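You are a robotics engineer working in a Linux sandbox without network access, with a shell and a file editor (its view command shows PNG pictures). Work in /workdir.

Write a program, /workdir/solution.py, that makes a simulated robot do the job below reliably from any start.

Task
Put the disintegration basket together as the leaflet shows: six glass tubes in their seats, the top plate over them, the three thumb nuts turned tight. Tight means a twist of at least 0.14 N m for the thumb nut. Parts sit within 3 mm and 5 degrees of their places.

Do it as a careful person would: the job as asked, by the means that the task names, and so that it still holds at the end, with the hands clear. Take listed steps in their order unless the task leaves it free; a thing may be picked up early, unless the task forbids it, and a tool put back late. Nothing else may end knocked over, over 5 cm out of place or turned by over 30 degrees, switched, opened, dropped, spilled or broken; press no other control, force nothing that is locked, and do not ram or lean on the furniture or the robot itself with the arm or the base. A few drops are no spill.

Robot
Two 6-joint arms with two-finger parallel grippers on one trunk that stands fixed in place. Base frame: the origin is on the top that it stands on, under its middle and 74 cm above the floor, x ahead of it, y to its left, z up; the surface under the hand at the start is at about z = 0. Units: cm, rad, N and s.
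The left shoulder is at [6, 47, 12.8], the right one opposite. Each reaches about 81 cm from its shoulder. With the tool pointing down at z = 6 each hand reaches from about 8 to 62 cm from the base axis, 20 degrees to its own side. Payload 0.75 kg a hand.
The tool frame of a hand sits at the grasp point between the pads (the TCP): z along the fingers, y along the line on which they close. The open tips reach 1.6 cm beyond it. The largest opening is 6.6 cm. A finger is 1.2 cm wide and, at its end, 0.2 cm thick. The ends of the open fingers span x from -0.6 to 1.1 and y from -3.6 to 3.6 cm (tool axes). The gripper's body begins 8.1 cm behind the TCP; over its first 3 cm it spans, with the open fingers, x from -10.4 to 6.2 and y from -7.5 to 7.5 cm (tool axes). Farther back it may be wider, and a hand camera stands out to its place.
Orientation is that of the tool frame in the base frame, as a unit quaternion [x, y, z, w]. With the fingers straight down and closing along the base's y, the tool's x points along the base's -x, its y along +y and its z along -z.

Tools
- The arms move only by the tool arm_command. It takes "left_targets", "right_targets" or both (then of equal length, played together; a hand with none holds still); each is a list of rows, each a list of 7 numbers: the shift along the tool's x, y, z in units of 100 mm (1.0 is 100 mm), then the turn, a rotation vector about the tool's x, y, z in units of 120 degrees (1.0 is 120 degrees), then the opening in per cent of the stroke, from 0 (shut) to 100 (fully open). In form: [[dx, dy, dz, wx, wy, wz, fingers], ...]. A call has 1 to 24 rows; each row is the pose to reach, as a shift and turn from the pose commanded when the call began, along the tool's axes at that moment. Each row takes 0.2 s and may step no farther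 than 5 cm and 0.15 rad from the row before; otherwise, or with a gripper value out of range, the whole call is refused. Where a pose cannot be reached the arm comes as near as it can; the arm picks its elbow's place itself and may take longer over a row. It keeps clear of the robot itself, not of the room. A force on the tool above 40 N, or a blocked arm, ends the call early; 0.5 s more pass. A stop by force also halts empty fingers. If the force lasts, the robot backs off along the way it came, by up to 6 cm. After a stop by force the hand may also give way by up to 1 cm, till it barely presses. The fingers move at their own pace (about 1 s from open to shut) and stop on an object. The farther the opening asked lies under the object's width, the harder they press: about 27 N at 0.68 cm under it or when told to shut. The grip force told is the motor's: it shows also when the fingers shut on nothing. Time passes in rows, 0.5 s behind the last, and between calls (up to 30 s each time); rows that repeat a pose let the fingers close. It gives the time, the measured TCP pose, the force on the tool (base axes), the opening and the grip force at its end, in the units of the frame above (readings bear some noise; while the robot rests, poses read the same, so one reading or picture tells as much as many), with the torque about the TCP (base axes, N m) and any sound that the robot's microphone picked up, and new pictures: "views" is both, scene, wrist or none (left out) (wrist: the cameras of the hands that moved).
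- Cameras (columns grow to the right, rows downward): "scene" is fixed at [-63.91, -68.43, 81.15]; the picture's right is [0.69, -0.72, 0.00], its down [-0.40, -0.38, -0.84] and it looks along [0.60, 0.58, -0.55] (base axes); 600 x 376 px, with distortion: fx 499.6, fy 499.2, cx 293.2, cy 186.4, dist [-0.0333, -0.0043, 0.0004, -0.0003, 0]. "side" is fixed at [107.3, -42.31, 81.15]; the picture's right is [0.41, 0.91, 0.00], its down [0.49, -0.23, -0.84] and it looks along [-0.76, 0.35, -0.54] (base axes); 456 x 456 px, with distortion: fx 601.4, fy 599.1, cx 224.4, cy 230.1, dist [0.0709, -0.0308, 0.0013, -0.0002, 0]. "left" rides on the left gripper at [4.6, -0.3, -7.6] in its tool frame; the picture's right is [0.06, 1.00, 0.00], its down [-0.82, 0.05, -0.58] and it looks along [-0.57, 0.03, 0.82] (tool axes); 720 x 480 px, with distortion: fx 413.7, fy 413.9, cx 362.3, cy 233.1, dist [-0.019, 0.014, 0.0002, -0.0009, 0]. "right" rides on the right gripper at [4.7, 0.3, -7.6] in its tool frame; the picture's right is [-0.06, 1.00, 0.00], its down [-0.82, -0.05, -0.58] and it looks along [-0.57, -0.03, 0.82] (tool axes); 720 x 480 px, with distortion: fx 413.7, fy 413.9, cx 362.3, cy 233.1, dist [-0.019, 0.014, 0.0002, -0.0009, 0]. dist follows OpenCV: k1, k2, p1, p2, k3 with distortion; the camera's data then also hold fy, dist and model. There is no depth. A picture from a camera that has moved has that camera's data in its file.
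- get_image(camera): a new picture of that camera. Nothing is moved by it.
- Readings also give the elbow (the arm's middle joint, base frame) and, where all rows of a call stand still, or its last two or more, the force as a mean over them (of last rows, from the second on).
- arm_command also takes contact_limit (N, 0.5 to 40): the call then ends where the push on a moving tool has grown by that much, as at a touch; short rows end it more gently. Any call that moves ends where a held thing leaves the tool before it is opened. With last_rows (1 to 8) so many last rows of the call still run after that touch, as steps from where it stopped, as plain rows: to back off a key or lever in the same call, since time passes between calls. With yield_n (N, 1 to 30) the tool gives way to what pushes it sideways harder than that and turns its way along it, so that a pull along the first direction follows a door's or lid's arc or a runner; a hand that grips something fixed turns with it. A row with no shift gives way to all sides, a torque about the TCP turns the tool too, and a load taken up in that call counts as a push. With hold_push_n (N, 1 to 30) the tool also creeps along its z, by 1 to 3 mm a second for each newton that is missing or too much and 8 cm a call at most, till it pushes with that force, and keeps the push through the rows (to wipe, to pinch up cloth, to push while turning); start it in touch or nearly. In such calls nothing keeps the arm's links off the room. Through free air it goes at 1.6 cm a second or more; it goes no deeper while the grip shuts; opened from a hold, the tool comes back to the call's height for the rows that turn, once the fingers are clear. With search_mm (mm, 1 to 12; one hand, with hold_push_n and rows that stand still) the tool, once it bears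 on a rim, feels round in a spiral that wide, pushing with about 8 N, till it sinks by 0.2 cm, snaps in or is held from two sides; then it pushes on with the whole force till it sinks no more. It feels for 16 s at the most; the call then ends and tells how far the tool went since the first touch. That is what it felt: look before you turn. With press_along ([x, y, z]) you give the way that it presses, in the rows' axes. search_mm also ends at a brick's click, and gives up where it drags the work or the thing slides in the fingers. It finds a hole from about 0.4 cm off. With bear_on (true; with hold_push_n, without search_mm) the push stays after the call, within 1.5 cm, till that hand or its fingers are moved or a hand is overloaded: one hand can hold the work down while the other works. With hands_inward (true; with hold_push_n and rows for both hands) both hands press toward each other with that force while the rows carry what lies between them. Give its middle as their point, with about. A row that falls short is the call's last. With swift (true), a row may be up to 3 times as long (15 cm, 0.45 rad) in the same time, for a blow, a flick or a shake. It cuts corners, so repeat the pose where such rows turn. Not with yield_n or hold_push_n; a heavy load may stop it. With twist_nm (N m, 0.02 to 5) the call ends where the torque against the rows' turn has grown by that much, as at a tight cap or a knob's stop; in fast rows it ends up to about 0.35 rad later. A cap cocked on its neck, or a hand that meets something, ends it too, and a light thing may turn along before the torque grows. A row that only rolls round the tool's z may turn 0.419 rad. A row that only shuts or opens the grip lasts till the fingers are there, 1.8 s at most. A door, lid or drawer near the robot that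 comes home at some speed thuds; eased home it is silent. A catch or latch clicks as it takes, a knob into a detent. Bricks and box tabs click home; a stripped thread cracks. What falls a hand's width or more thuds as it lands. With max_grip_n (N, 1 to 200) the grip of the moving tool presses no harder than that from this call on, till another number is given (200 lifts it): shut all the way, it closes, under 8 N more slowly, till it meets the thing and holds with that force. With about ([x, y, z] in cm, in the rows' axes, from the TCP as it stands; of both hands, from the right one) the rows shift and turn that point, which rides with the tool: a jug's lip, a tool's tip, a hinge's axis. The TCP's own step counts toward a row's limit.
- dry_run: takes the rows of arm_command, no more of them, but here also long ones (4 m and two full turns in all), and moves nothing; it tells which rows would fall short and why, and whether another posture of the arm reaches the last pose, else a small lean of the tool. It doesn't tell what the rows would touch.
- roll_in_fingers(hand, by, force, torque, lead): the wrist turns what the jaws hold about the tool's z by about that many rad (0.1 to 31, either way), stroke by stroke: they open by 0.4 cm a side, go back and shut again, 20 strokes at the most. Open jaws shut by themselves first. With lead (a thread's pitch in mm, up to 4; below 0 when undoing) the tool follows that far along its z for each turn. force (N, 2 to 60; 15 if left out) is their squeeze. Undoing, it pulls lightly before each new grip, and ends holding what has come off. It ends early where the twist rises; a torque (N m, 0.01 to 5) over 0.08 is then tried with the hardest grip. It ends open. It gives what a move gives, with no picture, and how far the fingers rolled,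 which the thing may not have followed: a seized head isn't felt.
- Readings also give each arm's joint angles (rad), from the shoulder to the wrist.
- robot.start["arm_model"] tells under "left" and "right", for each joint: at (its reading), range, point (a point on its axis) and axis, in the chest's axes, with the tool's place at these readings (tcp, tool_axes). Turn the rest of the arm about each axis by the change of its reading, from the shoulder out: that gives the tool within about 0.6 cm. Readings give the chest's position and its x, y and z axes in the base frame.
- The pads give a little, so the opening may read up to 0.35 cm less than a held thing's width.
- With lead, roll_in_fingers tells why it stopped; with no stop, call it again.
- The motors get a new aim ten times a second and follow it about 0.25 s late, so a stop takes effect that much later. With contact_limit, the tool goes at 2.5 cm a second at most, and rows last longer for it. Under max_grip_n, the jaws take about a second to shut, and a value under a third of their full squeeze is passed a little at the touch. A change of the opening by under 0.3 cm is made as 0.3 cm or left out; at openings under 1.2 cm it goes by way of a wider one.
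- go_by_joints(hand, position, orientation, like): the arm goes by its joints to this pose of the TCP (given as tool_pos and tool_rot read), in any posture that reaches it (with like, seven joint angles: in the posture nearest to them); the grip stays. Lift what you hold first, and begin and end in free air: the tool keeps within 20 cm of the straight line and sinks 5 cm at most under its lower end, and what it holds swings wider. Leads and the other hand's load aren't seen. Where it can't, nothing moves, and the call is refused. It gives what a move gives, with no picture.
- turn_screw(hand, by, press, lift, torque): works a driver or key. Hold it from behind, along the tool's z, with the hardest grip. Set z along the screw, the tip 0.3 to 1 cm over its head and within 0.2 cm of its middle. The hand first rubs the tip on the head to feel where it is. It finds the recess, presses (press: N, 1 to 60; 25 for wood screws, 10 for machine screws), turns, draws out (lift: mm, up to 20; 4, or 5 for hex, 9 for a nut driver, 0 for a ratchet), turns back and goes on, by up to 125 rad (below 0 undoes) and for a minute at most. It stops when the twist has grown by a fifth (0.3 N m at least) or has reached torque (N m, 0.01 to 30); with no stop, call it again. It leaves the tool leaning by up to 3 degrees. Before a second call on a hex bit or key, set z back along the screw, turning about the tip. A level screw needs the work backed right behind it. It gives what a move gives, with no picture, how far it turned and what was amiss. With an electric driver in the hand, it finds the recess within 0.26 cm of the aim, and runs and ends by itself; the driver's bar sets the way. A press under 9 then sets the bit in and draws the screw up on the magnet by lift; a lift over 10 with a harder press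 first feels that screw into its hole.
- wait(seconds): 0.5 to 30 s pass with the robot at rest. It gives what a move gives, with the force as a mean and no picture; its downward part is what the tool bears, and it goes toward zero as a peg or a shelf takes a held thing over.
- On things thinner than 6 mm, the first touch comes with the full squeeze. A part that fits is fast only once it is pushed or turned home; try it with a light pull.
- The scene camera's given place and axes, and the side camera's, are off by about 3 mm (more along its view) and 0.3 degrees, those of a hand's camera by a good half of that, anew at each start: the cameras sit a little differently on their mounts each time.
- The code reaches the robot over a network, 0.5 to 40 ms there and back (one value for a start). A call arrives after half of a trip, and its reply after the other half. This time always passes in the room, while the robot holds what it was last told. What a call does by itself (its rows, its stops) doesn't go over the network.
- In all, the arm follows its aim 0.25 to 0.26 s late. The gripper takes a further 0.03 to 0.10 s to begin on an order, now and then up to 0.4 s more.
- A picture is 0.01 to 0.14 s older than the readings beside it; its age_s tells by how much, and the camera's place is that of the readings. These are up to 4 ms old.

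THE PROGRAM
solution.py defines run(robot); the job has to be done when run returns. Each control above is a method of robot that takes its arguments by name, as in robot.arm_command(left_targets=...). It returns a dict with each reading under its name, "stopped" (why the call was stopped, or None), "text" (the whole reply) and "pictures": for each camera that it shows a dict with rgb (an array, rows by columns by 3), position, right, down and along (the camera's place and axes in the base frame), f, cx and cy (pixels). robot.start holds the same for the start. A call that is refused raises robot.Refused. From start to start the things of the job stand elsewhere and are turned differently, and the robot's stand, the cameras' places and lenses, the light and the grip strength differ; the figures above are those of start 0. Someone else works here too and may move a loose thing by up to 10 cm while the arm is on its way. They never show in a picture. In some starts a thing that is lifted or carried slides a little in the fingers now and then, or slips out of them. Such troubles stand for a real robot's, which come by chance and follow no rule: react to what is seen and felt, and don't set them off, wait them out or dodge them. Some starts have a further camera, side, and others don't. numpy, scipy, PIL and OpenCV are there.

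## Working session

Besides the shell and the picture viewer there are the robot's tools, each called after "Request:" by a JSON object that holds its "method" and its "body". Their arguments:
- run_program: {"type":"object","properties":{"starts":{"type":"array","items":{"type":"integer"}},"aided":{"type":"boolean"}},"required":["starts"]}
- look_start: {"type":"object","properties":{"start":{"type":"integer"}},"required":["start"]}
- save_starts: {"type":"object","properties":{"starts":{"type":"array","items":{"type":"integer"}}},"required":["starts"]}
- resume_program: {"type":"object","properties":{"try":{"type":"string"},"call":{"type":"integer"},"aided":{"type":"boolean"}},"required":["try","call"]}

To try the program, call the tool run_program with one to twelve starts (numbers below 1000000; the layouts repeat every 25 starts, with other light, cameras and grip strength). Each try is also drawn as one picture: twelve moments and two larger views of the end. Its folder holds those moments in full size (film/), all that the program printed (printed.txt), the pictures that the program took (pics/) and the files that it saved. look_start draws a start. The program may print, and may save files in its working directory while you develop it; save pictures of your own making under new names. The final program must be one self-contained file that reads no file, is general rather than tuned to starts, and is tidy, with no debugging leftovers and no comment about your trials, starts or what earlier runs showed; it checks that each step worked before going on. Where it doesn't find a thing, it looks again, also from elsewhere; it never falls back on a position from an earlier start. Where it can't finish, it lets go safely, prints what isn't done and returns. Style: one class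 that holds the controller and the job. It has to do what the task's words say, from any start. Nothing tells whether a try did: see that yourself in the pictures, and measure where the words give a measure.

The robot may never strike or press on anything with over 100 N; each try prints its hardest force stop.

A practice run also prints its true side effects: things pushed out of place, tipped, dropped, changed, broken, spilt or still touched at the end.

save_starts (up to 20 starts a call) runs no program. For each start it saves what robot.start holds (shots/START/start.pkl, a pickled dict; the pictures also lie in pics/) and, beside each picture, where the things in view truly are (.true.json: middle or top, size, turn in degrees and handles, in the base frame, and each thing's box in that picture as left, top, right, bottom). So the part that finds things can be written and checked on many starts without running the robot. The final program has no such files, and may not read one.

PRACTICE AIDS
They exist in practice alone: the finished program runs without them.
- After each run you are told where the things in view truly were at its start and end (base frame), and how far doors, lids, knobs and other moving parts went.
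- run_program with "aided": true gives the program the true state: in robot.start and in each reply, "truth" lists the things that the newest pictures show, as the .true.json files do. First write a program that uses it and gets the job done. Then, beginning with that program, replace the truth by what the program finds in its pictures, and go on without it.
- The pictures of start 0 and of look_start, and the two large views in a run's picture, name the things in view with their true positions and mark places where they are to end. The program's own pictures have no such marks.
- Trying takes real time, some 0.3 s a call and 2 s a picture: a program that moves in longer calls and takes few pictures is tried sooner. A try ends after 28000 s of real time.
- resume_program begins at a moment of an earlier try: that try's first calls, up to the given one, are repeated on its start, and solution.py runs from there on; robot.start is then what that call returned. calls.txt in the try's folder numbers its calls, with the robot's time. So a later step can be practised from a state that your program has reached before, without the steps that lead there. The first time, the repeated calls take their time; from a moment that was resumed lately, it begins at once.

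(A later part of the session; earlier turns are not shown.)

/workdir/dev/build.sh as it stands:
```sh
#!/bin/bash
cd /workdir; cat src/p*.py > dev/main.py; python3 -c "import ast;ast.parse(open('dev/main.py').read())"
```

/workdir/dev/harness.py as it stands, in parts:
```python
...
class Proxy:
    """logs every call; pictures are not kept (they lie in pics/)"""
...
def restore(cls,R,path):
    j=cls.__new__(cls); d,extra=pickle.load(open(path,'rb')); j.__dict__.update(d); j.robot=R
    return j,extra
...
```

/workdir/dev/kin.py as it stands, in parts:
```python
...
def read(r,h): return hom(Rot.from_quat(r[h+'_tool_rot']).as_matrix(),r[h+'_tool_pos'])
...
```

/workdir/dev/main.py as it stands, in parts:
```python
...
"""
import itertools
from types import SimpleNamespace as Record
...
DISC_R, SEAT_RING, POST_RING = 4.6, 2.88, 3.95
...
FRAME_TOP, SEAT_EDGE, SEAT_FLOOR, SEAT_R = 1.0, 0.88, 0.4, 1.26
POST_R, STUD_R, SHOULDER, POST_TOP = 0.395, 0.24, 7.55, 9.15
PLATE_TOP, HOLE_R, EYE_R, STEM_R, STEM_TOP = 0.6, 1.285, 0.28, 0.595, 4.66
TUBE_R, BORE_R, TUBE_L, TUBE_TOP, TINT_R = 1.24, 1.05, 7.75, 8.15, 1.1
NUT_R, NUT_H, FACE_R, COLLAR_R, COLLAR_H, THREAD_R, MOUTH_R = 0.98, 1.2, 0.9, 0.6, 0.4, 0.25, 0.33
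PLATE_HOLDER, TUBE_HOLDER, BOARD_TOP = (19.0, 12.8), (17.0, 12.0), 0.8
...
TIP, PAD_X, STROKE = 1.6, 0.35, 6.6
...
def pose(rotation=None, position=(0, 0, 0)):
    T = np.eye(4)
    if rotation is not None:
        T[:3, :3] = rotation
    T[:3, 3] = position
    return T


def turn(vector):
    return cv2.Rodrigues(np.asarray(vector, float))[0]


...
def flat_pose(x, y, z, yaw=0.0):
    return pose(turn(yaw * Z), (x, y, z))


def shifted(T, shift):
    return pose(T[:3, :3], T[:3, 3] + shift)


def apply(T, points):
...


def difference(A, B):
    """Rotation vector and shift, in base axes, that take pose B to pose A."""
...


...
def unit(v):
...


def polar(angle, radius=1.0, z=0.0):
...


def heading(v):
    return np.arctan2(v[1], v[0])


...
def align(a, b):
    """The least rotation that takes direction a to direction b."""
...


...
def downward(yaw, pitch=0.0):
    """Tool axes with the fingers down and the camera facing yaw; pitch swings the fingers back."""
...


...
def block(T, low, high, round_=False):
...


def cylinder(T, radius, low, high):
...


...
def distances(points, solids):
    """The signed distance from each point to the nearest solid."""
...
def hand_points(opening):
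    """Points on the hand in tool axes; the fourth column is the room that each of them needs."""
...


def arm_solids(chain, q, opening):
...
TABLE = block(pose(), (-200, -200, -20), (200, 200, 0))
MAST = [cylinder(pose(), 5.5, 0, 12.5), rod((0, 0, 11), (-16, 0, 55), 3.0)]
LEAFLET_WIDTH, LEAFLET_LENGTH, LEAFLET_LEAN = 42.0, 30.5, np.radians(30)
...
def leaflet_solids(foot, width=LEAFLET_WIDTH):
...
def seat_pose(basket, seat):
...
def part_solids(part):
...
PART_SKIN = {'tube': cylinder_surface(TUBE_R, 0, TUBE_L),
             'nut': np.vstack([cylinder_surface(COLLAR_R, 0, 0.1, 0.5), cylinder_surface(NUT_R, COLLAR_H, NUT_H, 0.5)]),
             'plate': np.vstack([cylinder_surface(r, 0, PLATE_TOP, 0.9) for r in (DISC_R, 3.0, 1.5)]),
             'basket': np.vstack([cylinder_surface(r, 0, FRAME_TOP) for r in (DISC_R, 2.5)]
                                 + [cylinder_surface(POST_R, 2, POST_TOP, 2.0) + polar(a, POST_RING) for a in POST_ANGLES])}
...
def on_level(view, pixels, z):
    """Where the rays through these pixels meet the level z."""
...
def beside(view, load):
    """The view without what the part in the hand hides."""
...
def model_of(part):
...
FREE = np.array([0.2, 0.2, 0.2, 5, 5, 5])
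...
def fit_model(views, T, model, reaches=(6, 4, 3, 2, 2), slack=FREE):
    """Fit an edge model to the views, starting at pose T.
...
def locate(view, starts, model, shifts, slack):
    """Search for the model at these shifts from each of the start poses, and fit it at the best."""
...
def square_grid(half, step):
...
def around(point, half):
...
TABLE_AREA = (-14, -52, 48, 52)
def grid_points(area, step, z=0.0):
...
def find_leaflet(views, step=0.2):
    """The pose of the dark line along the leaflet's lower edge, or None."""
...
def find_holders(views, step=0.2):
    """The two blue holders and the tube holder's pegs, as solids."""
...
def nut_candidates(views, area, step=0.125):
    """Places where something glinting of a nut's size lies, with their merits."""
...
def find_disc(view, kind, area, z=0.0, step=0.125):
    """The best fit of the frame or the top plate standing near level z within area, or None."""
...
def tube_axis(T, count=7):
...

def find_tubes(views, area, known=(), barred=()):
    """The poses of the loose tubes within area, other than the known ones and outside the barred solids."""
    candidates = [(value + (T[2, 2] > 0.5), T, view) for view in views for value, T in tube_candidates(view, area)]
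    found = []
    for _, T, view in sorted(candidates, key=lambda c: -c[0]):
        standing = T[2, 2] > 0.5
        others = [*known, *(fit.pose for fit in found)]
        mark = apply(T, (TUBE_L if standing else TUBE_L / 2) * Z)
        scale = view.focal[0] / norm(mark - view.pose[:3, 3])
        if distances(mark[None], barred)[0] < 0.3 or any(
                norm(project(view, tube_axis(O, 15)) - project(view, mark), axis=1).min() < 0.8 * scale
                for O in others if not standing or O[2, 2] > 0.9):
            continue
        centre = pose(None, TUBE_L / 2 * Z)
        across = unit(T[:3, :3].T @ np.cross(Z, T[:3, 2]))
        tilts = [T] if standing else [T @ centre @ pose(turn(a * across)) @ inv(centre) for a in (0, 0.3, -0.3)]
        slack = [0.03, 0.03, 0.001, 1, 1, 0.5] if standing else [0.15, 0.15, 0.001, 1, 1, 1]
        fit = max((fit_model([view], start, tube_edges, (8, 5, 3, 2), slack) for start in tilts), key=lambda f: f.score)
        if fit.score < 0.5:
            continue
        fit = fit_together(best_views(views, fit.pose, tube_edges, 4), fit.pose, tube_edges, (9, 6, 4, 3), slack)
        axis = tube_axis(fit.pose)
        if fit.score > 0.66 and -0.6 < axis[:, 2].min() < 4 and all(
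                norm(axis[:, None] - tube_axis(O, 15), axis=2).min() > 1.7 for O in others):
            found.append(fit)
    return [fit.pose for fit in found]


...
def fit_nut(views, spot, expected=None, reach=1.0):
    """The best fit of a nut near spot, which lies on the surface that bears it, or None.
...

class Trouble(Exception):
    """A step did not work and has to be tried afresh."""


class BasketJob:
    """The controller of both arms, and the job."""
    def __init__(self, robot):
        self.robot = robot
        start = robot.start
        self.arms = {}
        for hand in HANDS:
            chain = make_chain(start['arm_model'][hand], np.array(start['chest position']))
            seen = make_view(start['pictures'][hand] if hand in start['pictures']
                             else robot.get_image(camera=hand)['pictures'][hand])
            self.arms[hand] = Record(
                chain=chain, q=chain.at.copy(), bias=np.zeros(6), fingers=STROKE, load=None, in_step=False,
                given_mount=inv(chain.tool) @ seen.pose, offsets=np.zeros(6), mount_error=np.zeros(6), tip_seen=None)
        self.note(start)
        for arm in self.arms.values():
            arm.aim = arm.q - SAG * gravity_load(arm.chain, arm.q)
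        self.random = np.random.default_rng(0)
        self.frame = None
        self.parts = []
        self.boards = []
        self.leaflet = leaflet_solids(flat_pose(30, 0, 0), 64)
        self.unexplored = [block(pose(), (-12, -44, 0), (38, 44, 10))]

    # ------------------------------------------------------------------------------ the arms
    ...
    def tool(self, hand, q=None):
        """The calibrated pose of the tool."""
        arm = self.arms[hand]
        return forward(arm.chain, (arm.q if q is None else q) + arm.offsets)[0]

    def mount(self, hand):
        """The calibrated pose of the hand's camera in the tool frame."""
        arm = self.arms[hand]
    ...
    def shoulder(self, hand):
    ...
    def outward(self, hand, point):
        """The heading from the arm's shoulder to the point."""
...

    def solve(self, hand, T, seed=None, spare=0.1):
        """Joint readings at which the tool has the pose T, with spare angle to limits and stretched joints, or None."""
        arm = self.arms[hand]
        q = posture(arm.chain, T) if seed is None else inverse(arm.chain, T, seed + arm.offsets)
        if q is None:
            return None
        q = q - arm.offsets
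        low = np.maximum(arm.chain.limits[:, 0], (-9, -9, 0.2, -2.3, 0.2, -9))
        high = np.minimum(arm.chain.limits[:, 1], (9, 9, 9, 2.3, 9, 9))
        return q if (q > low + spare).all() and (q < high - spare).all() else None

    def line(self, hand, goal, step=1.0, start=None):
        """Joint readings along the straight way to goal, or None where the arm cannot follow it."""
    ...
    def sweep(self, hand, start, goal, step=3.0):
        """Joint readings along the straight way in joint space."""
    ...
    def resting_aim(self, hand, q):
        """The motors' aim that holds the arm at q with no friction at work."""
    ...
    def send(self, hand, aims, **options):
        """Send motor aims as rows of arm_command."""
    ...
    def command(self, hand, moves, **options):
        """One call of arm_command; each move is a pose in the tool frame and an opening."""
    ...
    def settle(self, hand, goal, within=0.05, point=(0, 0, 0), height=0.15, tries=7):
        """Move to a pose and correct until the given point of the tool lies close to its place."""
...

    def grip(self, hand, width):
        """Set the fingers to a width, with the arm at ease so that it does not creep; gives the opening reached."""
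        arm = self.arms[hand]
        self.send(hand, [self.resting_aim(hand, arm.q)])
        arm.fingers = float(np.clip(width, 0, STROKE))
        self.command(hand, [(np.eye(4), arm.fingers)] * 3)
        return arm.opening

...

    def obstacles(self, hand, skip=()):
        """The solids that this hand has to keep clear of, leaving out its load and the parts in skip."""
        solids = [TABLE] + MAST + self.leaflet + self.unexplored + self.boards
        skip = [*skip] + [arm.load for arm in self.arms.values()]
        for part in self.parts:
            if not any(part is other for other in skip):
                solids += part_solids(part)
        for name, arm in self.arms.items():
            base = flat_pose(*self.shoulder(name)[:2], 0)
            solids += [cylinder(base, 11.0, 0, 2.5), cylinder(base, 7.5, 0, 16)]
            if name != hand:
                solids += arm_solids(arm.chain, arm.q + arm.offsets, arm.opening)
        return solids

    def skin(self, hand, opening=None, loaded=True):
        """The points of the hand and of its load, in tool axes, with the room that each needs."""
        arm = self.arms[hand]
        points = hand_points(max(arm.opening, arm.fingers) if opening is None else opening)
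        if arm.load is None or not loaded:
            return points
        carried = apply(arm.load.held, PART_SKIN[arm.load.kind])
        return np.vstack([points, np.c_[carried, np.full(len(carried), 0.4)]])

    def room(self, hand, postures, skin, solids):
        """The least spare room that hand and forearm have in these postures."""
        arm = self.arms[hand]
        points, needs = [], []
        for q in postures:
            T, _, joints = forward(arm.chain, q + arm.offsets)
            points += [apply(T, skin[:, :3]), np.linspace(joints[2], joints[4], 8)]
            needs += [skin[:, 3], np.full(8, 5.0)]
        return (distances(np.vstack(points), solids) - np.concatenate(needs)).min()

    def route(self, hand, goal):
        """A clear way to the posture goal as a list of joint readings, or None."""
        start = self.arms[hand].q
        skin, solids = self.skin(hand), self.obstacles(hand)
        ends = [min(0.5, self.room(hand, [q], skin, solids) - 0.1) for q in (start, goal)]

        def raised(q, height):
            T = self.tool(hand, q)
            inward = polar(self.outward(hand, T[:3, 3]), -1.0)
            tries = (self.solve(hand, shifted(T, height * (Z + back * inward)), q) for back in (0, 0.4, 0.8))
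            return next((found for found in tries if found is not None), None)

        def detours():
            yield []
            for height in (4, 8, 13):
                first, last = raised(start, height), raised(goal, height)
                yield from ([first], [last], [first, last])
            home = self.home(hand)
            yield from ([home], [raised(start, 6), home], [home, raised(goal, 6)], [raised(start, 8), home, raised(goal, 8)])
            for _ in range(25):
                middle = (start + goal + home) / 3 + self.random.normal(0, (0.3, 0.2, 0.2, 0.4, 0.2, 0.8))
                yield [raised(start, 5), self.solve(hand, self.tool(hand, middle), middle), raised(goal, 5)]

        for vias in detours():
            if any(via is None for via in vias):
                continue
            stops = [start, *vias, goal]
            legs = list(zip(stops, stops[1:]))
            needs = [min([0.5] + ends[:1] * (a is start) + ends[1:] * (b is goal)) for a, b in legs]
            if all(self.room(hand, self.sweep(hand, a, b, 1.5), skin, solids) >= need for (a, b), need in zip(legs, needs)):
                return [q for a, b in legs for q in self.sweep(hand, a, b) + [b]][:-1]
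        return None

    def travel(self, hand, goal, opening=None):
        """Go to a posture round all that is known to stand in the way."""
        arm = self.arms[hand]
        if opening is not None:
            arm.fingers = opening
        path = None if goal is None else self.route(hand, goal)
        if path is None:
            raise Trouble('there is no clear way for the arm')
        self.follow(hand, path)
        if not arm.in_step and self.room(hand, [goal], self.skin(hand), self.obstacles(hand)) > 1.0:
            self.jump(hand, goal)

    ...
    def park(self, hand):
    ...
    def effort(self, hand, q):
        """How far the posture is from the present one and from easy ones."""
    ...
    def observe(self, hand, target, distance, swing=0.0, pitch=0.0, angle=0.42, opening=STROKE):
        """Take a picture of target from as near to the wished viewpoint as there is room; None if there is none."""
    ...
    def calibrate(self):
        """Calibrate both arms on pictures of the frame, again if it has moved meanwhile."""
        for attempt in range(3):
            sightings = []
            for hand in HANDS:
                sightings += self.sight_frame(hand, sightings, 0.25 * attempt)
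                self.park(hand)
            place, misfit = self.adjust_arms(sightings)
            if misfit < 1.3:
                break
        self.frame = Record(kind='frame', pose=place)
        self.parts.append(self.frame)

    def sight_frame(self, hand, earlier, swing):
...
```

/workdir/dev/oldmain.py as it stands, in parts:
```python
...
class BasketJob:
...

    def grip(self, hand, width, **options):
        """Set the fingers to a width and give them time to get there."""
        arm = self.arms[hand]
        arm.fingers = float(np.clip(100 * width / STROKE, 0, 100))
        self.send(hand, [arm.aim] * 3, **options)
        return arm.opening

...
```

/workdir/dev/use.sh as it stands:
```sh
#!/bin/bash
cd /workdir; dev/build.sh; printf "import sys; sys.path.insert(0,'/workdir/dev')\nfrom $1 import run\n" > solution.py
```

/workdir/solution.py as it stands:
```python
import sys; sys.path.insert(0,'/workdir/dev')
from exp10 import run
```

```bash
cd /workdir && python3 - <<'E'
p='src/p5_control.py'; s=open(p).read()
s=s.replace('''
class Trouble(Exception):''','''

# ------------------------------------------------------------------------------------ the job

CLEAR_Z = 9.3
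UNEXPLORED = [block(pose(), (-12, -44, 0), (38, 44, 10))]
SURVEY = ((20, 3, 0), (26, 13, 0), (29, 25, 0), (27, 38, 0), (18, 24, 1.4), (15, 33, 0), (2, 32, 0), (0, 21, 0), (12, 14, 0))
SLACK = {'tube': (0.02, 0.02, 0.001, 0.3, 0.3, 0.1), 'nut': (0.01, 0.01, 0.001, 0.3, 0.3, 0.03),
         'plate': (0.05, 0.05, 0.2, 1, 1, 0.3), 'basket': (0.003, 0.003, 0.2, 1, 1, 0.2)}


class Trouble(Exception):''')
s=s.replace('''        self.frame = None
        self.parts = []
        self.boards = []
        self.leaflet = leaflet_solids(flat_pose(30, 0, 0), 64)
        self.unexplored = [block(pose(), (-12, -44, 0), (38, 44, 10))]
''','''        self.basket = None
        self.parts, self.boards, self.blanks = [], [], []
        self.leaflet = leaflet_solids(flat_pose(30, 0, 0), 64)
        self.unexplored = UNEXPLORED
''')
old=s[s.index('    def obstacles('):s.index('    def skin(')]
new='''    def fixtures(self):
        """What stands on the table other than the parts."""
        bases = [flat_pose(*self.shoulder(hand)[:2], 0) for hand in HANDS]
        return MAST + self.leaflet + [cylinder(base, *size) for base in bases for size in ((11.0, 0, 2.5), (7.5, 0, 16))]

    def things(self, skip=None):
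        """The solids of all that stands on the table, but for the part skip and what the hands hold."""
        left_out = [skip] + [arm.load for arm in self.arms.values()]
        parts = [part for part in self.parts if not any(part is other for other in left_out)]
        return self.fixtures() + self.boards + [solid for part in parts for solid in part_solids(part)]

    def obstacles(self, hand, skip=None):
        """The solids that this hand has to keep clear of."""
        other = self.arms[other_hand(hand)]
        return [TABLE] + self.unexplored + self.things(skip) + arm_solids(other.chain, other.q + other.offsets, other.opening)

'''
s=s.replace(old,new)
old=s[s.index('    def skin('):s.index('    def room(')]
new='''    def skin(self, hand, opening=None):
        """The points of the hand and of its load, in tool axes, with the room that each needs."""
        arm = self.arms[hand]
        points = hand_points(max(arm.opening, arm.fingers) if opening is None else opening)
        if arm.load is None:
            return points
        carried = apply(arm.load.held, PART_SKIN[arm.load.kind])
        return np.vstack([points, np.c_[carried, np.full(len(carried), 0.4)]])

'''
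s=s.replace(old,new)
old=s[s.index('    def route('):s.index('    def travel(')]
new='''    def route(self, hand, goal):
        """A clear way to the posture goal as a list of joint readings, or None.

        It leads over the tops of all parts where it can, since one may have been moved since it was seen.
        """
        start = self.arms[hand].q
        skin, solids = self.skin(hand), self.obstacles(hand)
        ends = [min(0.5, self.room(hand, [q], skin, solids) - 0.1) for q in (start, goal)]
        far = norm(difference(self.tool(hand, goal), self.tool(hand)) * (6, 6, 6, 1, 1, 0)) > 4
        first, last = (far * max(0, CLEAR_Z + 0.7 - apply(self.tool(hand, q), skin[:, :3])[:, 2].min()) for q in (start, goal))

        def raised(q, height):
            T = self.tool(hand, q)
            inward = polar(self.outward(hand, T[:3, 3]), -1.0)
            tries = (self.solve(hand, shifted(T, height * (Z + back * inward)), q) for back in (0, 0.4, 0.8))
            return next((found for found in tries if found is not None), None) if height else q

        def detours():
            for more in (0, 3, 7, 12):
                yield [raised(start, first + more), raised(goal, last + more)]
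            for height in (0, 4, 8):
                yield from ([raised(start, height)], [raised(goal, height)], [raised(start, height), raised(goal, height)])
            home = self.home(hand)
            yield from ([raised(start, a), home, raised(goal, b)] for a in (first + 2, 0) for b in (last + 2, 0))
            for _ in range(25):
                middle = (start + goal + home) / 3 + self.random.normal(0, (0.3, 0.2, 0.2, 0.4, 0.2, 0.8))
                yield [raised(start, 5), self.solve(hand, self.tool(hand, middle), middle), raised(goal, 5)]

        for vias in detours():
            if any(via is None for via in vias):
                continue
            stops = [start, *(via for via in vias if via is not start and via is not goal), goal]
            legs = list(zip(stops, stops[1:]))
            needs = [min([0.5] + ends[:1] * (a is start) + ends[1:] * (b is goal)) for a, b in legs]
            if all(self.room(hand, self.sweep(hand, a, b, 1.5), skin, solids) >= need for (a, b), need in zip(legs, needs)):
                return [q for a, b in legs for q in self.sweep(hand, a, b) + [b]][:-1]
        return None

'''
s=s.replace(old,new)
s=s.replace('''    def solve(self, hand''','''    def nearer_hand(self, point):
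        return min(HANDS, key=lambda hand: norm((point - self.shoulder(hand))[:2]))

    def solve(self, hand''')
s=s.replace('''class Trouble(Exception):''','''def other_hand(hand):
    return HANDS[1 - HANDS.index(hand)]


class Trouble(Exception):''')
s=s.replace('''        arm = self.arms[hand]
        self.send(hand, [self.resting_aim(hand, arm.q)])
        arm.fingers = float(np.clip(width, 0, STROKE))
        self.command(hand, [(np.eye(4), arm.fingers)] * 3)
''','''        arm = self.arms[hand]
        self.send(hand, [self.resting_aim(hand, arm.q)])
        arm.fingers = float(np.clip(width, 0, STROKE))
        self.command(hand, [(np.eye(4), arm.fingers)] * 3, **options)
''').replace("def grip(self, hand, width):","def grip(self, hand, width, **options):")
open(p,'w').write(s)

p='src/p6_seeing.py'; s=open(p).read()
s=s.replace('''        self.frame = Record(kind='frame', pose=place)
        self.parts.append(self.frame)
''','''        self.basket = Record(kind='basket', pose=place, filled=set(), capped=False, nuts=set(), tight=set())
''')
s+='''
    # ------------------------------------------------------------------- where the parts are

    def surface(self, point):
        """The spot under the point on the table or on a holder."""
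        return np.array([*point[:2], BOARD_TOP * (distances(np.array([(*point[:2], 0.4)]), self.boards)[0] < 0)])

    def stood_up(self, T):
        """The pose set level on its surface if it is nearly so."""
        return pose(align(T[:3, 2], Z) @ T[:3, :3], self.surface(T[:3, 3])) if T[2, 2] > 0.993 else T

    def loose(self, kind):
        return [part for part in self.parts if part.kind == kind]

    def forget(self, part):
        self.parts = [other for other in self.parts if other is not part]

    def survey(self):
        """Look over the whole table and list the loose parts anew."""
        self.unexplored, self.parts, views = UNEXPLORED, [], []
        for hand in HANDS:
            self.park(hand)
        for hand in HANDS:
            side, off = np.sign(self.shoulder(hand)[1]), self.random.uniform(-2, 2, 3) * (1, 1, 0) * bool(self.boards)
            views += [view for x, y, swing in SURVEY if (view := self.observe(hand, off + (x, y * side, 2), 32, swing * side, 0.15))]
            self.park(hand)
        foot = find_leaflet(views)
        self.leaflet = self.leaflet if foot is None else leaflet_solids(foot, LEAFLET_WIDTH + 5)
        self.boards = find_holders(views)
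        self.parts = [self.basket]
        self.find_basket(views)
        discs = [cylinder(self.basket.pose, DISC_R, 0, 13)]
        for view in views if not self.basket.capped else ():
            fit = find_disc(view, 'plate', around(on_level(view, view.centre, 1)[0], 13), 0.5)
            if fit and distances(fit.pose[None, :3, 3], discs)[0] > 2:
                self.parts.append(Record(kind='plate', pose=fit.pose))
                discs.append(cylinder(fit.pose, DISC_R, -1, 10))
                break
        if len(self.basket.filled) < 6:
            self.parts += [Record(kind='tube', pose=self.stood_up(T)) for T in find_tubes(views, TABLE_AREA, self.fixtures() + discs)]
        taken = self.fixtures() + discs + [solid for tube in self.loose('tube') for solid in part_solids(tube)]
        spots = [(merit - 0.1 * sum(norm(spot[:2] - blank[:2]) < 1.5 for blank in self.blanks), spot)
                 for spot, merit in nut_candidates(views, TABLE_AREA)
                 if distances(np.array([spot + 1.4 * Z]), taken + [peg for peg in self.boards if peg[15]])[0] > 0.8]
        for merit, spot in sorted(spots, key=lambda pair: -pair[0])[:3 - len(self.basket.nuts)]:
            self.parts.append(Record(kind='nut', pose=pose(None, self.surface(spot)), merit=merit, expected=None))
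        self.unexplored = []

    def find_basket(self, views):
        pass

    def relocate(self, part, view, reach=1.2):
        """Measure a part's place afresh; it has to be near where it was."""
        load = self.arms[view.hand].load
        yaws = (0, 0.08, -0.08) if part.kind in ('basket', 'plate') else (0,)
        fit = locate(beside(view, load) if load else view, [part.pose @ flat_pose(0, 0, 0, yaw) for yaw in yaws],
                     model_of(part), square_grid(reach, 0.08), SLACK[part.kind])
        if fit.score < 0.5 or fit.count < 30:
            raise Trouble(f'the {part.kind} is not where it was')
        part.pose = fit.pose
        return fit

    def see_load(self, view):
        """Measure how the part lies in the fingers; it may have slid along their pads."""
        arm = self.arms[view.hand]
        load = arm.load
        if abs(arm.opening - load.width) > 0.25:
            raise Trouble(f'the {load.kind} has slipped out')
        slack = {'tube': (0.05, 0.05, 0.001, 0.3, 0.3, 0.1), 'nut': (0.01, 0.01, 0.001, 0.3, 0.3, 0.02), 'plate': FREE}[load.kind]
        fit = fit_model([view], view.tool @ load.held, model_of(load), (6, 4, 3, 2, 2), slack)
        if fit.score < 0.7:
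            starts = [view.tool @ pose(turn(tilt * Y), Z) @ pose(None, -Z) @ load.held for tilt in np.arange(-0.3, 0.31, 0.05)]
            shifts = square_grid(1.0, 0.08) @ view.tool[:3, [0, 2, 1]].T
            fit = max(fit, locate(view, starts, model_of(load), shifts, slack), key=lambda one: one.score)
        if fit.score < 0.45:
            raise Trouble(f'the {load.kind} is not seen in the fingers')
        load.held = inv(view.tool) @ fit.pose
        return fit
'''
open(p,'w').write(s)

p='src/p4_finding.py'; s=open(p).read()
s=s.replace('''def find_tubes(views, area, known=(), barred=()):
    """The poses of the loose tubes within area, other than the known ones and outside the barred solids."""''','''def find_tubes(views, area, barred=()):
    """The poses of the loose tubes within area and outside the barred solids."""''').replace("others = [*known, *(fit.pose for fit in found)]","others = [fit.pose for fit in found]")
open(p,'w').write(s)
E
cat > src/p7_handling.py <<'E'

    # ------------------------------------------------------------------------------ handling

    def ranked(self, hand, options, least=0.0, skip=None):
        """The options (tool pose, way back from it, opening, cost) for which the hand has reach and room, the best first."""
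        solids, found = self.obstacles(hand, skip), []
        for option in options:
            postures = [self.solve(hand, shifted(option.pose, share * option.back)) for share in (0, 0.5, 1)]
            if any(q is None for q in postures):
                continue
            room = self.room(hand, postures, hand_points(option.opening), solids)
            if room >= least:
                cost = option.cost + self.effort(hand, postures[0]) - 5 * min(room, 0.5)
                found.append(Record(**{**vars(option), 'hand': hand, 'q': postures[0], 'hover': postures[2], 'cost': cost}))
        return sorted(found, key=lambda option: option.cost)

    def best(self, hand, options, least=0.0):
        """The best option that the hand can get to."""
        for option in self.ranked(hand, options, least)[:6]:
            if self.route(hand, option.hover) is not None:
                return option
        raise Trouble('there is no room for the hand')

    def reach_for(self, part, grip):
        """Bring the open fingers round a part, guided by the camera; gives the last picture on the way."""
        hand, relative = grip.hand, inv(part.pose) @ grip.pose
        self.travel(hand, grip.hover, grip.opening)
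        for _ in range(3):
            view, before = self.look(hand), grip.pose
            self.relocate(part, view)
            grip.pose = part.pose @ relative
            if not self.ranked(hand, [grip], -0.15):
                raise Trouble('there is no room for the hand')
            self.settle(hand, shifted(grip.pose, 0.8 * grip.back), 0.12, height=0.3)
            if norm(difference(grip.pose, before)[3:]) < 0.6:
                break
        self.move(hand, shifted(grip.pose, 0.2 * grip.back), 0.7)
        self.settle(hand, grip.pose, 0.08, (0, 0, TIP), 0.1)
        return view

    def take(self, part, grip, width):
        """Grip a part and lift it clear."""
        hand, arm = grip.hand, self.arms[grip.hand]
        view = self.reach_for(part, grip)
        slack = np.maximum(SLACK[part.kind], (0, 0, 0, 0, 0, 0.3))
        part.pose = fit_model([view, self.look(hand)], part.pose, model_of(part), (6, 4, 3, 2, 2), slack).pose
        if abs(self.grip(hand, 0) - width) > 0.3:
            raise Trouble(f'the fingers missed the {part.kind}')
        arm.load, part.width, part.held = part, arm.opening, inv(self.tool(hand)) @ part.pose
        part.up = getattr(grip, 'up', Z)
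        self.move(hand, shifted(self.tool(hand), 3 * Z), 0.5)
        self.see_load(self.look(hand))

    def let_go(self, hand, wider=0.8, back=4.0):
        """Open the fingers a little and draw them straight back."""
        arm = self.arms[hand]
        if arm.load:
            arm.load.pose, arm.load = self.tool(hand) @ arm.load.held, None
        self.grip(hand, arm.opening + wider)
        self.move(hand, self.tool(hand) @ pose(None, -back * Z), 0.8)

    def free_spots(self, hand, margin):
        """Bare spots of the table within easy reach, the nearest to the hand first."""
        spots = grid_points(TABLE_AREA, 2.5).reshape(-1, 3).astype(float)
        spots = spots[np.abs(norm((spots - self.shoulder(hand))[:, :2], axis=1) - 33) < 13]
        spots = spots[(spots[:, 0] > -2) & (spots[:, 0] < 34) & (np.abs(spots[:, 1]) < 42)]
        solids = self.things() + [cylinder(self.basket.pose, DISC_R + 4, 0, 9)]
        free = np.min([distances(spots + z * Z, solids) for z in (0.4, 3)], axis=0)
        worth = np.minimum(free, margin + 3) - 0.08 * norm((spots - self.tool(hand)[:3, 3])[:, :2], axis=1)
        return [spots[k] for k in np.argsort(-worth) if free[k] > margin]

    def set_down(self, hand):
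        """Put the part in the hand down on a free spot, with the side up that it was gripped for."""
        load = self.arms[hand].load

        def tool_pose(spot, yaw):
            R = self.tool(hand)[:3, :3]
            R = align(R @ load.held[:3, :3] @ load.up, Z) @ R
            R = turn((yaw - heading(R[:, 1])) * Z) @ R
            points = apply(pose(R) @ load.held, PART_SKIN[load.kind])
            return pose(R, spot - (*points.mean(0)[:2], points[:, 2].min()))

        spots = self.free_spots(hand, DISC_R + 1.5 if load.kind == 'plate' else 3.0)
        for first in range(0, len(spots), 12):
            options = [Record(pose=tool_pose(spot, yaw), back=3 * Z, opening=load.width + 1, cost=0.03 * k, spot=spot, yaw=yaw)
                       for k, spot in enumerate(spots[first:first + 12]) for yaw in np.radians(np.arange(0, 360, 20))]
            with suppress(Trouble):
                option = self.best(hand, options, -0.1)
                break
        else:
            raise Trouble('there is no free spot on the table')
        self.travel(hand, option.hover)
        self.see_load(self.look(hand))
        goal = tool_pose(option.spot, option.yaw)
        self.settle(hand, shifted(goal, 0.8 * Z), 0.3, height=0.2)
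        self.move(hand, shifted(goal, -0.15 * Z), 0.2, learn=False)
        self.let_go(hand, 1.0)
        load.pose = self.stood_up(load.pose)

    def mate(self, hand, places, clear, brink, stages):
        """Lower the part in the hand into its place on the basket; gives the place that was chosen.

        Over a place, the part moves freely at the height clear and enters below brink; stages are the heights to try for.
        """
        load, basket = self.arms[hand].load, self.basket

        def goal(place, height, off=0.0):
            return shifted(basket.pose @ place.offset, height * Z + off) @ inv(load.held)

        def measure():
            view = self.look(hand)
            self.see_load(view)
            self.relocate(basket, view)

        def goes_down(height, off):
            self.move(hand, goal(place, height, off), 0.2, learn=False)
            return (self.tool(hand) @ load.held)[2, 3] - (basket.pose @ place.offset)[2, 3] < height + 0.48

        place = self.best(hand, [Record(**vars(place), pose=goal(place, 0), back=(clear + 1.5) * Z, opening=load.width + 0.7)
                                 for place in places], -0.2)
        self.travel(hand, place.hover)
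        measure()
        self.settle(hand, goal(place, clear), 0.1, load.held[:3, 3], 0.2)
        for attempt in range(7):
            self.move(hand, goal(place, brink))
            measure()
            off = polar(2.4 * attempt, 0.04 * attempt * (attempt > 1))
            self.settle(hand, goal(place, brink, off), 0.04, load.held[:3, 3])
            if all(goes_down(height, off) for height in stages):
                self.let_go(hand, 0.7)
                return place
        self.move(hand, goal(place, clear + 1))
        raise Trouble(f'the {load.kind} does not go into its place')

    def shift_basket(self, goal):
        """Move the basket to a pose on the table: by the plate's stem if that is on, or else by a post."""
        basket = self.basket
        motion = goal @ inv(basket.pose)
        if basket.capped:
            grips = upright_grips(shifted(basket.pose, (SHOULDER + STEM_TOP) * Z), 2.2, np.radians(np.arange(0, 360, 15)), [2.8], 0.1)
        else:
            grips = [grip for a in POST_ANGLES for depth in ([0.75] if basket.filled else [3.5]) for grip in upright_grips(
                basket.pose @ flat_pose(*polar(a, POST_RING, POST_TOP), a), depth, np.pi / 2 + np.radians([0, 25, 155, 180, 205, 335]), [2.4])]
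        lift = 0.5 * Z * (not basket.filled)
        for grip in sorted((g for hand in HANDS for g in self.ranked(hand, grips)), key=lambda g: g.cost):
            hand = grip.hand
            path = self.line(hand, shifted(motion @ grip.pose, lift), start=grip.q)
            if path and abs(path[-1][5]) < 2.8 and self.room(hand, path, hand_points(2.8), self.obstacles(hand, basket)) > 0.3:
                break
        else:
            raise Trouble('there is no room to move the basket')
        self.park(other_hand(hand))
        self.reach_for(basket, grip)
        if self.grip(hand, 0) < 0.2:
            raise Trouble('the fingers missed the basket')
        held = inv(self.tool(hand)) @ basket.pose
        end = motion @ self.tool(hand)
        try:
            self.move(hand, shifted(self.tool(hand), lift), 0.3)
            self.move(hand, shifted(end, lift), 0.7)
            self.move(hand, end, 0.2, learn=False)
        finally:
            T = self.tool(hand) @ held
            basket.pose = flat_pose(*T[:2, 3], basket.pose[2, 3], heading(T[:3, 0]))
        self.let_go(hand, 1.2, 5.0)
        self.relocate(basket, self.look(hand))
E
cat > src/p4z_grips.py <<'E'


# -------------------------------------------------------------------------------------- grips
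# A grip holds the tool's pose, the way back from it to where the hand waits, the opening, and a cost.

def upright_grips(top, depth, yaws, openings, across=PAD_X):
    """Grips along the axis of a round thing, with the fingertips at this depth under its top."""
    return [Record(pose=top @ pose(downward(yaw)) @ pose(None, (-across, 0, depth - TIP)), back=(depth + 2.2) * top[:3, 2],
                   opening=opening, cost=0.3 * (openings[0] - opening)) for yaw in yaws for opening in openings]


def tipping_grips(part, up, centres, insets, openings):
    """Slanting grips with which the part can be stood so that its level direction up points upward."""
    T, skin = part.pose, PART_SKIN[part.kind]
    way = T[:3, :3] @ up
    level = unit(np.cross(Z, way))
    grips = []
    for tilt, roll, side, centre, inset in itertools.product(np.radians(np.arange(12, 63, 7)), (0, 0.3, -0.3), (1, -1), centres, insets):
        y = side * turn(roll * way) @ level
        z = side * np.cos(tilt) * np.cross(y, way) - np.sin(tilt) * way
        tool = pose(np.c_[np.cross(y, z), y, z], apply(T, centre * Z)) @ pose(None, (-PAD_X, 0, inset - TIP))
        hand = hand_points(openings[0])
        spare = (apply(inv(T) @ tool, hand[:, :3]) @ up - (skin @ up).min() - hand[:, 3]).min()
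        cost = 2 * abs(roll) + (insets[0] - inset) - 3 * min(spare, 0.5)
        grips += [Record(pose=tool, back=-4.0 * z, opening=opening, up=up, cost=cost + 0.3 * (openings[0] - opening))
                  for opening in openings if spare > 0]
    return grips
E
cat > src/p8_job.py <<'E'

    # ----------------------------------------------------------------------------- the steps

    def reach_excess(self, spot):
        """How much farther the spot lies than both arms reach with ease."""
        return max(norm((spot - self.shoulder(hand))[:2]) for hand in HANDS) - 50

    def centre_basket(self):
        """Bring the basket to where both arms reach all of it."""
        basket = self.basket
        here = basket.pose[:3, 3]
        solids = self.things(basket)
        spots = [np.array([x, y, here[2]]) for x in np.arange(15, 25) for y in np.arange(-4, 4.1, 0.5)]
        for spot in sorted(spots, key=lambda p: max(self.reach_excess(p), 0) + 0.1 * norm(p - here) + 0.15 * abs(p[0] - 18)):
            way = [shifted(basket.pose, share * (spot - here)) for share in np.linspace(0, 1, 9)]
            rooms = [distances(apply(T, PART_SKIN['basket']), solids).min() for T in way]
            if rooms[-1] > 1.2 and min(rooms) >= min(rooms[0] - 0.1, 0.6):
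                return self.shift_basket(way[-1])
        raise Trouble('there is no room for the basket')

    def insert_tube(self, tube, grip):
        """Take a standing tube to a free seat."""
        hand, basket = grip.hand, self.basket
        self.take(tube, grip, 2 * TUBE_R - 0.14)
        closing = heading(tube.held[1, :3])
        place = self.mate(hand, [
            Record(seat=k, offset=flat_pose(*polar(a, SEAT_RING, SEAT_FLOOR), a - closing + half),
                   cost=-0.3 * norm((seat_pose(basket, k)[:3, 3] - self.shoulder(hand))[:2]))
            for k, a in enumerate(SEAT_ANGLES) if k not in basket.filled for half in (0, np.pi)], 9.4, 0.95, [-0.2])
        self.forget(tube)
        basket.filled.add(place.seat)
        view = self.look(hand)
        self.relocate(basket, view)
        seat = seat_pose(basket, place.seat)
        fit = fit_model([view], seat, tube_edges, (8, 5, 3, 2), (0.05, 0.05, 0.001, 0.1, 0.1, 0.3))
        if fit.groups.get(0, 0) < 0.5 or norm(apply(fit.pose, TUBE_L * Z) - apply(seat, TUBE_L * Z)) > 0.5:
            basket.filled.remove(place.seat)
            raise Trouble('a tube does not stand in its seat')

    def stand_tube(self, tube):
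        """Look closely at a lying tube and stand it on the table."""
        middle = apply(tube.pose, TUBE_L / 2 * Z)
        hand = self.nearer_hand(middle)
        side = np.sign(self.shoulder(hand)[1])
        views = [view for swing, pitch in ((0, 0.1), (0.6, -0.45)) if (view := self.observe(hand, middle, 20, swing * side, pitch))]
        if views:
            self.relocate(tube, views[0])
            tube.pose = fit_model(views, tube.pose, tube_edges, (9, 6, 4, 3), (0.15, 0.15, 0.001, 1, 1, 1)).pose
        grips = [grip for way in (1, -1) for grip in tipping_grips(
            tube, way * Z, TUBE_L / 2 + way * np.array([0.3, 1.5, 2.7]), (0.8, 0.45), (3.9, 3.2))]
        self.take(tube, self.best(hand, grips), 2 * TUBE_R - 0.14)
        self.set_down(hand)

    def standing_grips(self, tube):
        grips = upright_grips(tube.pose @ pose(None, TUBE_L * Z), 1.5, np.radians(np.arange(0, 360, 15)), (3.9, 3.3))
        return self.ranked(self.nearer_hand(tube.pose[:3, 3]), grips)

    def next_tube(self):
        tubes = self.loose('tube')
        lying = [tube for tube in tubes if tube.pose[2, 2] < 0.9]
        on_frame = [tube for tube in lying if distances(tube_axis(tube.pose), part_solids(self.basket)).min() < TUBE_R + 0.3]
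        standing = [(grip, tube) for tube in tubes if tube.pose[2, 2] >= 0.9 for grip in self.standing_grips(tube)[:1]]
        if on_frame:
            self.stand_tube(on_frame[0])
        elif self.reach_excess(self.basket.pose[:3, 3]) > 1.5:
            self.centre_basket()
        elif standing:
            grip, tube = min(standing, key=lambda pair: pair[0].cost)
            self.insert_tube(tube, grip)
        elif lying:
            self.stand_tube(lying[self.random.integers(len(lying))])
        else:
            raise Trouble('a tube was not found')

    def put_plate_on(self):
        if not self.loose('plate'):
            raise Trouble('the top plate was not found')
        plate = self.loose('plate')[0]
        hand = self.nearer_hand(plate.pose[:3, 3])
        self.park(other_hand(hand))
        grips = upright_grips(plate.pose @ pose(None, STEM_TOP * Z), 2.2, np.radians(np.arange(0, 360, 15)), [3.2])
        self.take(plate, self.best(hand, grips), 2 * STEM_R - 0.13)
        self.mate(hand, [Record(offset=flat_pose(0, 0, SHOULDER, a), cost=0) for a in POST_ANGLES - np.pi / 2], 2.2, 2.05, [0.9, -0.15])
        self.forget(plate)
        self.basket.capped = True
        self.relocate(self.basket, self.look(hand))

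    def next_nut(self):
        """Look closely at a nut; put it on a stud if it is upright, or else give it a quarter turn."""
        if not self.loose('nut'):
            raise Trouble('a nut was not found')
        nut = max(self.loose('nut'), key=lambda nut: nut.merit)
        spot = self.surface(apply(nut.pose, 0.8 * Z))
        hand = self.nearer_hand(spot)
        self.park(other_hand(hand))
        side, views, fit = -np.sign(self.shoulder(hand)[1]), [], None
        for swing, pitch in ((0, 0), (1.3, 0), (-0.6, -0.4)):
            if view := self.observe(hand, spot + 0.6 * Z, 16, swing * side, pitch, 0.35):
                views.append(view)
                fit = fit_nut(views, spot, nut.expected)
                if fit and fit.pose[2, 2] > 0.9 and fit.score > 0.88:
                    break
        if fit is None:
            self.blanks.append(spot)
            return self.forget(nut)
        nut.pose, nut.merit = fit.pose, 9
        if nut.pose[2, 2] > 0.9:
            return self.put_nut_on(hand, nut)
        ups = [polar(a) for a in np.radians(np.arange(0, 360, 20))] if nut.pose[2, 2] < -0.9 else [Z]
        grips = [grip for up in ups for grip in tipping_grips(nut, up, [0.8], (0.45, 0.25), (3.4, 2.8))]
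        self.take(nut, self.best(hand, grips), 2 * NUT_R - 0.14)
        self.set_down(hand)
        nut.expected = nut.pose[:3, 2]

    def put_nut_on(self, hand, nut):
        basket = self.basket
        grips = upright_grips(nut.pose @ pose(None, NUT_H * Z), 0.9, np.radians(np.arange(0, 360, 15)), (3.4, 2.8), 0.2)
        self.take(nut, self.best(hand, grips), 2 * NUT_R - 0.14)
        facing = heading(-nut.held[0, :3])
        place = self.mate(hand, [
            Record(stud=k, offset=flat_pose(*polar(a, POST_RING, TUBE_TOP), a + np.pi + aside - facing), cost=abs(aside))
            for k, a in enumerate(POST_ANGLES) if k not in basket.nuts for aside in (0, 0.5, -0.5)], 1.6, 1.4, [0.25])
        self.forget(nut)
        basket.nuts.add(place.stud)

    def next_step(self):
        basket = self.basket
        if len(basket.filled) < 6:
            self.next_tube()
        elif not basket.capped:
            self.put_plate_on()
        elif basket.nuts - basket.tight:
            self.tighten(min(basket.nuts - basket.tight))
        else:
            self.next_nut()

    def recover(self):
        """Put down what the hands hold, and take them out of the way."""
        for hand, arm in self.arms.items():
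            if arm.load and abs(arm.opening - arm.load.width) < 0.25:
                with suppress(Trouble):
                    self.move(hand, shifted(self.tool(hand), 1.5 * Z))
                    self.set_down(hand)
            with suppress(Trouble):
                if arm.load or self.room(hand, [arm.q], self.skin(hand), self.obstacles(hand)) < 0.5:
                    self.let_go(hand)
        for hand in HANDS:
            with suppress(Trouble):
                self.park(hand)

    def assemble(self):
        for _ in range(12):
            try:
                if self.basket is None:
                    for hand in HANDS:
                        self.travel(hand, self.home(hand), STROKE)
                    self.calibrate()
                self.survey()
                while len(self.basket.tight) < 3:
                    self.next_step()
                for hand in HANDS:
                    self.park(hand)
                return
            except Trouble as trouble:
                print('Looking again:', trouble)
                self.recover()


def run(robot):
    BasketJob(robot).assemble()
E
sed -i 's/^import itertools$/import itertools\nfrom contextlib import suppress/' src/p1_geometry.py
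cat > dev/trace.py <<'E'
"""dev wrapper: logs steps, keeps view records and checkpoints"""
from main import *
from harness import *
import main,re,os,time,traceback,sys,glob
np.set_printoptions(precision=2,suppress=True,linewidth=200)
class Stop(BaseException): pass
class Job(BasketJob):
    steps=0
    def log(s,*a):
        with open('trace.txt','a') as f: print(f'[{s.robot.n+s.robot.base} {s.robot.clock:.0f}s]',*a,file=f)
    def look(s,h):
        v=super().look(h); v.n=s.robot.n+s.robot.base
        a=s.arms[h]; m=Record(**{k:x for k,x in vars(v).items() if k!='rgb'}); m.truth=s.robot.truth; m.load=a.load and Record(**vars(a.load))
        m.basket=s.basket and pickle.loads(pickle.dumps(s.basket))
        with open('views.pkl','ab') as f: pickle.dump(m,f)
        return v
    def near(s,name,p):
        T=[t for t in s.robot.truth or [] if name in t['name'] and 'holder' not in t['name']]
        if not T: return ''
        t=min(T,key=lambda t:norm(t['centre']-p)); return f"err {p-t['centre']} t{t['tilt']}"
    def centre(s,kind,T): return apply(T,{'tube':TUBE_L/2,'nut':.6,'plate':2.33,'basket':4.575}[kind]*Z)
    def relocate(s,part,view,*a,**k):
        b=part.pose
        try: f=super().relocate(part,view,*a,**k)
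        except Trouble: s.log('  relocate FAILED',part.kind,b[:3,3]); raise
        s.log('  see',part.kind,part.pose[:3,3],'d',difference(part.pose,b)[2:]*(57,1,1,1),'%.2f/%d'%(f.score,f.count),s.near({'basket':'frame'}.get(part.kind,part.kind),s.centre(part.kind,part.pose))); return f
    def see_load(s,view):
        l=s.arms[view.hand].load; f=super().see_load(view)
        s.log('  held',l.kind,l.held[:3,3],l.held[:3,2],'%.2f'%f.score,s.near(l.kind,s.centre(l.kind,f.pose))); return f
    def survey(s,*a):
        s.log('survey'); super().survey(*a)
        s.log('  found',len(s.boards),[(p.kind[0],*np.round(s.centre(p.kind,p.pose),1).tolist(),round(getattr(p,'merit',p.pose[2,2]),2)) for p in s.parts])
    def move(s,h,goal,step=1.0,**o):
        super().move(h,goal,step,**o)
        if o.get('learn') is False: s.log('  press lag',(s.tool(h)-goal)[:3,3],'F',s.arms[h].force)
    def grip(s,h,w,**o):
        r=super().grip(h,w,**o); s.log('  grip',h,'%.2f'%w,'->',r,s.tool(h)[:3,3]); return r
    def next_step(s):
        s.steps+=1; pickle.dump(({k:v for k,v in s.__dict__.items() if k!='robot'},{}),open(f'ck_{s.robot.n+s.robot.base}.pkl','wb'))
        b=s.basket; s.log('STEP',s.steps,sorted(b.filled),b.capped,b.nuts,b.tight,'cpu %.0f'%time.process_time())
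        if s.until and s.until(s): raise Stop()
        try: super().next_step()
        except Trouble as t:
            s.log('TROUBLE',t,[f'{f.name}:{f.lineno}' for f in traceback.extract_tb(t.__traceback__) if 'main' in f.filename][1:]); s.troubles+=1
            if s.troubles>s.most: raise Stop()
            raise
for name in ('take','set_down','mate','shift_basket','stand_tube','tighten','recover'):
    if hasattr(BasketJob,name):
        def f(s,*a,_n=name,**k):
            s.log(' '+_n,*[x.kind for x in a if hasattr(x,'kind')],*['z %s o %.1f c %.1f'%(x.pose[:3,2],x.opening,x.cost) for x in a if hasattr(x,'back')]); return getattr(BasketJob,_n)(s,*a,**k)
        setattr(Job,name,f)
def go(robot,until=None,most=3,ck=None,cls=Job,first=None):
    R=Proxy(robot); R.base=0; t0=time.time(); cls.until=staticmethod(until) if until else None; cls.most=most; cls.troubles=0
    try:
        if ck:
            j,_=restore(cls,R,ck); j.troubles=0; R.base=int(re.findall(r'ck_(\d+)',ck)[0])
            if first: first(j); raise Stop()
            try:
                while len(j.basket.tight)<3: j.next_step()
                for h in HANDS: j.park(h)
                raise Stop()
            except Trouble: j.recover()
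        else: j=cls(R)
        j.assemble()
    except Stop: pass
    b=j.basket
    print('END',b and (len(b.filled),b.capped,b.nuts,b.tight),'troubles',j.troubles,'calls',R.n,'sim %.0f real %.0f cpu %.0f'%(R.clock,time.time()-t0,time.process_time()))
E
cat > dev/e20.py <<'E'
from trace_ import *
def run(robot): go(robot,until=lambda j:j.basket.nuts,most=1)
E
mv dev/trace.py dev/trace_.py; dev/use.sh e20; python3 -m pyflakes dev/main.py 2>&1 | head; cd dev && python3 -c "import e20"
```

```text
python3.13: No module named pyflakes
```

```bash
cd /workdir && python3 - <<'E'
p='src/p8_job.py'; s=open(p).read()
s=s.replace('''        self.take(tube, self.best(hand, grips), 2 * TUBE_R - 0.14)
        self.set_down(hand)
''','''        self.take(tube, self.best(hand, grips), 2 * TUBE_R - 0.14)
        self.set_down(hand)
        tube.pose = pose(None, self.surface(apply(tube.pose, TUBE_L / 2 * Z)))
''')
open(p,'w').write(s)
E
dev/use.sh e20
```

```text
(no output)
```

Request:
{"method": "run_program", "body": {"starts": [3,18], "aided": true}}

```text
start 3: the program ran to its end; ended at 344 s after 275 calls; force stops 0; side effects: none; picture: runs/019_start3/film.png
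truly, at the start (base frame, cm): basket frame middle [19.6, -3.2, 4.6], turned 69.0 degrees; basket tube middle [9.2, 33.1, 3.9], turned -176.0 degrees; basket tube middle [13.9, 28.8, 4.7], turned -149.0 degrees; basket tube middle [13.5, 15.1, 3.9], turned 3.0 degrees; basket tube middle [21.7, 14.9, 3.9], turned 108.0 degrees; basket tube middle [18.2, 21.9, 4.7], turned -73.0 degrees; basket tube middle [12.3, 20.0, 4.7], turned 2.0 degrees; basket top plate middle [18.6, -21.1, 3.2], turned -83.0 degrees; thumb nut middle [9.0, -28.6, 1.4], turned 36.0 degrees; thumb nut middle [9.6, -17.4, 1.4], turned -44.0 degrees; thumb nut middle [19.3, -34.7, 1.4], turned -52.0 degrees; basket leaflet middle [43.8, 1.7, 13.3], turned -104.0 degrees; basket tube holder middle [18.0, 27.2, 1.0], turned -91.0 degrees; top plate holder middle [15.3, -26.0, 0.4], turned -91.0 degrees
truly, at the end (base frame, cm): basket frame middle [17.8, -0.3, 4.6], turned 62.0 degrees; basket tube middle [9.2, 33.1, 3.9], turned -176.0 degrees; basket tube middle [5.7, 25.4, 3.9], turned -179.0 degrees; basket tube middle [18.6, 2.6, 5.2], turned 48.0 degrees; basket tube middle [15.0, -0.4, 4.3], turned 107.0 degrees; basket tube middle [19.4, -2.8, 4.3], turned -162.0 degrees; basket tube middle [12.3, 20.0, 4.7], turned 2.0 degrees; basket top plate middle [18.6, -21.1, 3.2], turned -83.0 degrees; thumb nut middle [9.0, -28.6, 1.4], turned 36.0 degrees; thumb nut middle [9.6, -17.4, 1.4], turned -44.0 degrees; thumb nut middle [19.3, -34.7, 1.4], turned -52.0 degrees; basket leaflet middle [43.8, 1.7, 13.3], turned -104.0 degrees; basket tube holder middle [18.0, 27.2, 1.0], turned -91.0 degrees; top plate holder middle [15.3, -26.0, 0.4], turned -91.0 degrees
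Looking again: there is no room for the hand
END (2, False, set(), set()) troubles 2 calls 275 sim 344 real 474 cpu 35

start 18: the program ran to its end; ended at 476 s after 379 calls; force stops 0; side effects: none; picture: runs/019_start18/film.png
truly, at the start (base frame, cm): basket frame middle [20.6, -0.5, 4.6], turned -14.0 degrees; basket tube middle [13.4, 34.4, 3.9], turned 34.0 degrees; basket tube middle [20.2, 24.0, 4.7], turned -152.0 degrees; basket tube middle [16.6, 15.2, 4.7], turned -173.0 degrees; basket tube middle [29.9, 21.3, 1.2], turned -90.0 degrees; basket tube middle [8.2, 24.9, 1.3], turned -86.0 degrees; basket tube middle [23.8, 13.0, 3.9], turned -53.0 degrees; basket top plate middle [23.0, -19.0, 3.2], turned 58.0 degrees; thumb nut middle [10.1, -31.0, 0.6], turned -5.0 degrees; thumb nut middle [21.6, -36.5, 0.6], turned 63.0 degrees; thumb nut middle [23.8, -30.4, 1.4], turned -140.0 degrees; basket leaflet middle [43.0, 6.1, 13.3], turned -92.0 degrees; basket tube holder middle [20.0, 23.5, 1.0], turned -90.0 degrees; top plate holder middle [21.2, -24.7, 0.4], turned -88.0 degrees
truly, at the end (base frame, cm): basket frame middle [20.8, -0.7, 4.6], turned -14.0 degrees; basket tube middle [18.9, -2.8, 4.3], turned 52.0 degrees; basket tube middle [21.7, -3.5, 4.3], turned 103.0 degrees; basket tube middle [22.9, 1.4, 4.3], turned -143.0 degrees; basket tube middle [23.7, -1.4, 4.3], turned -122.0 degrees; basket tube middle [5.5, 25.5, 3.9], turned -73.0 degrees; basket tube middle [18.1, -0.1, 4.3], turned -39.0 degrees; basket top plate middle [23.0, -19.0, 3.2], turned 58.0 degrees; thumb nut middle [10.1, -31.0, 0.6], turned -5.0 degrees; thumb nut middle [21.6, -36.5, 0.6], turned 63.0 degrees; thumb nut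 middle [23.8, -30.4, 1.4], turned -140.0 degrees; basket tube holder middle [20.0, 23.5, 1.0], turned -90.0 degrees; top plate holder middle [21.2, -24.7, 0.4], turned -88.0 degrees; basket leaflet middle [43.0, 6.1, 13.3], turned -92.0 degrees
Looking again: there is no free spot on the table
END (5, False, set(), set()) troubles 2 calls 379 sim 476 real 617 cpu 40
```

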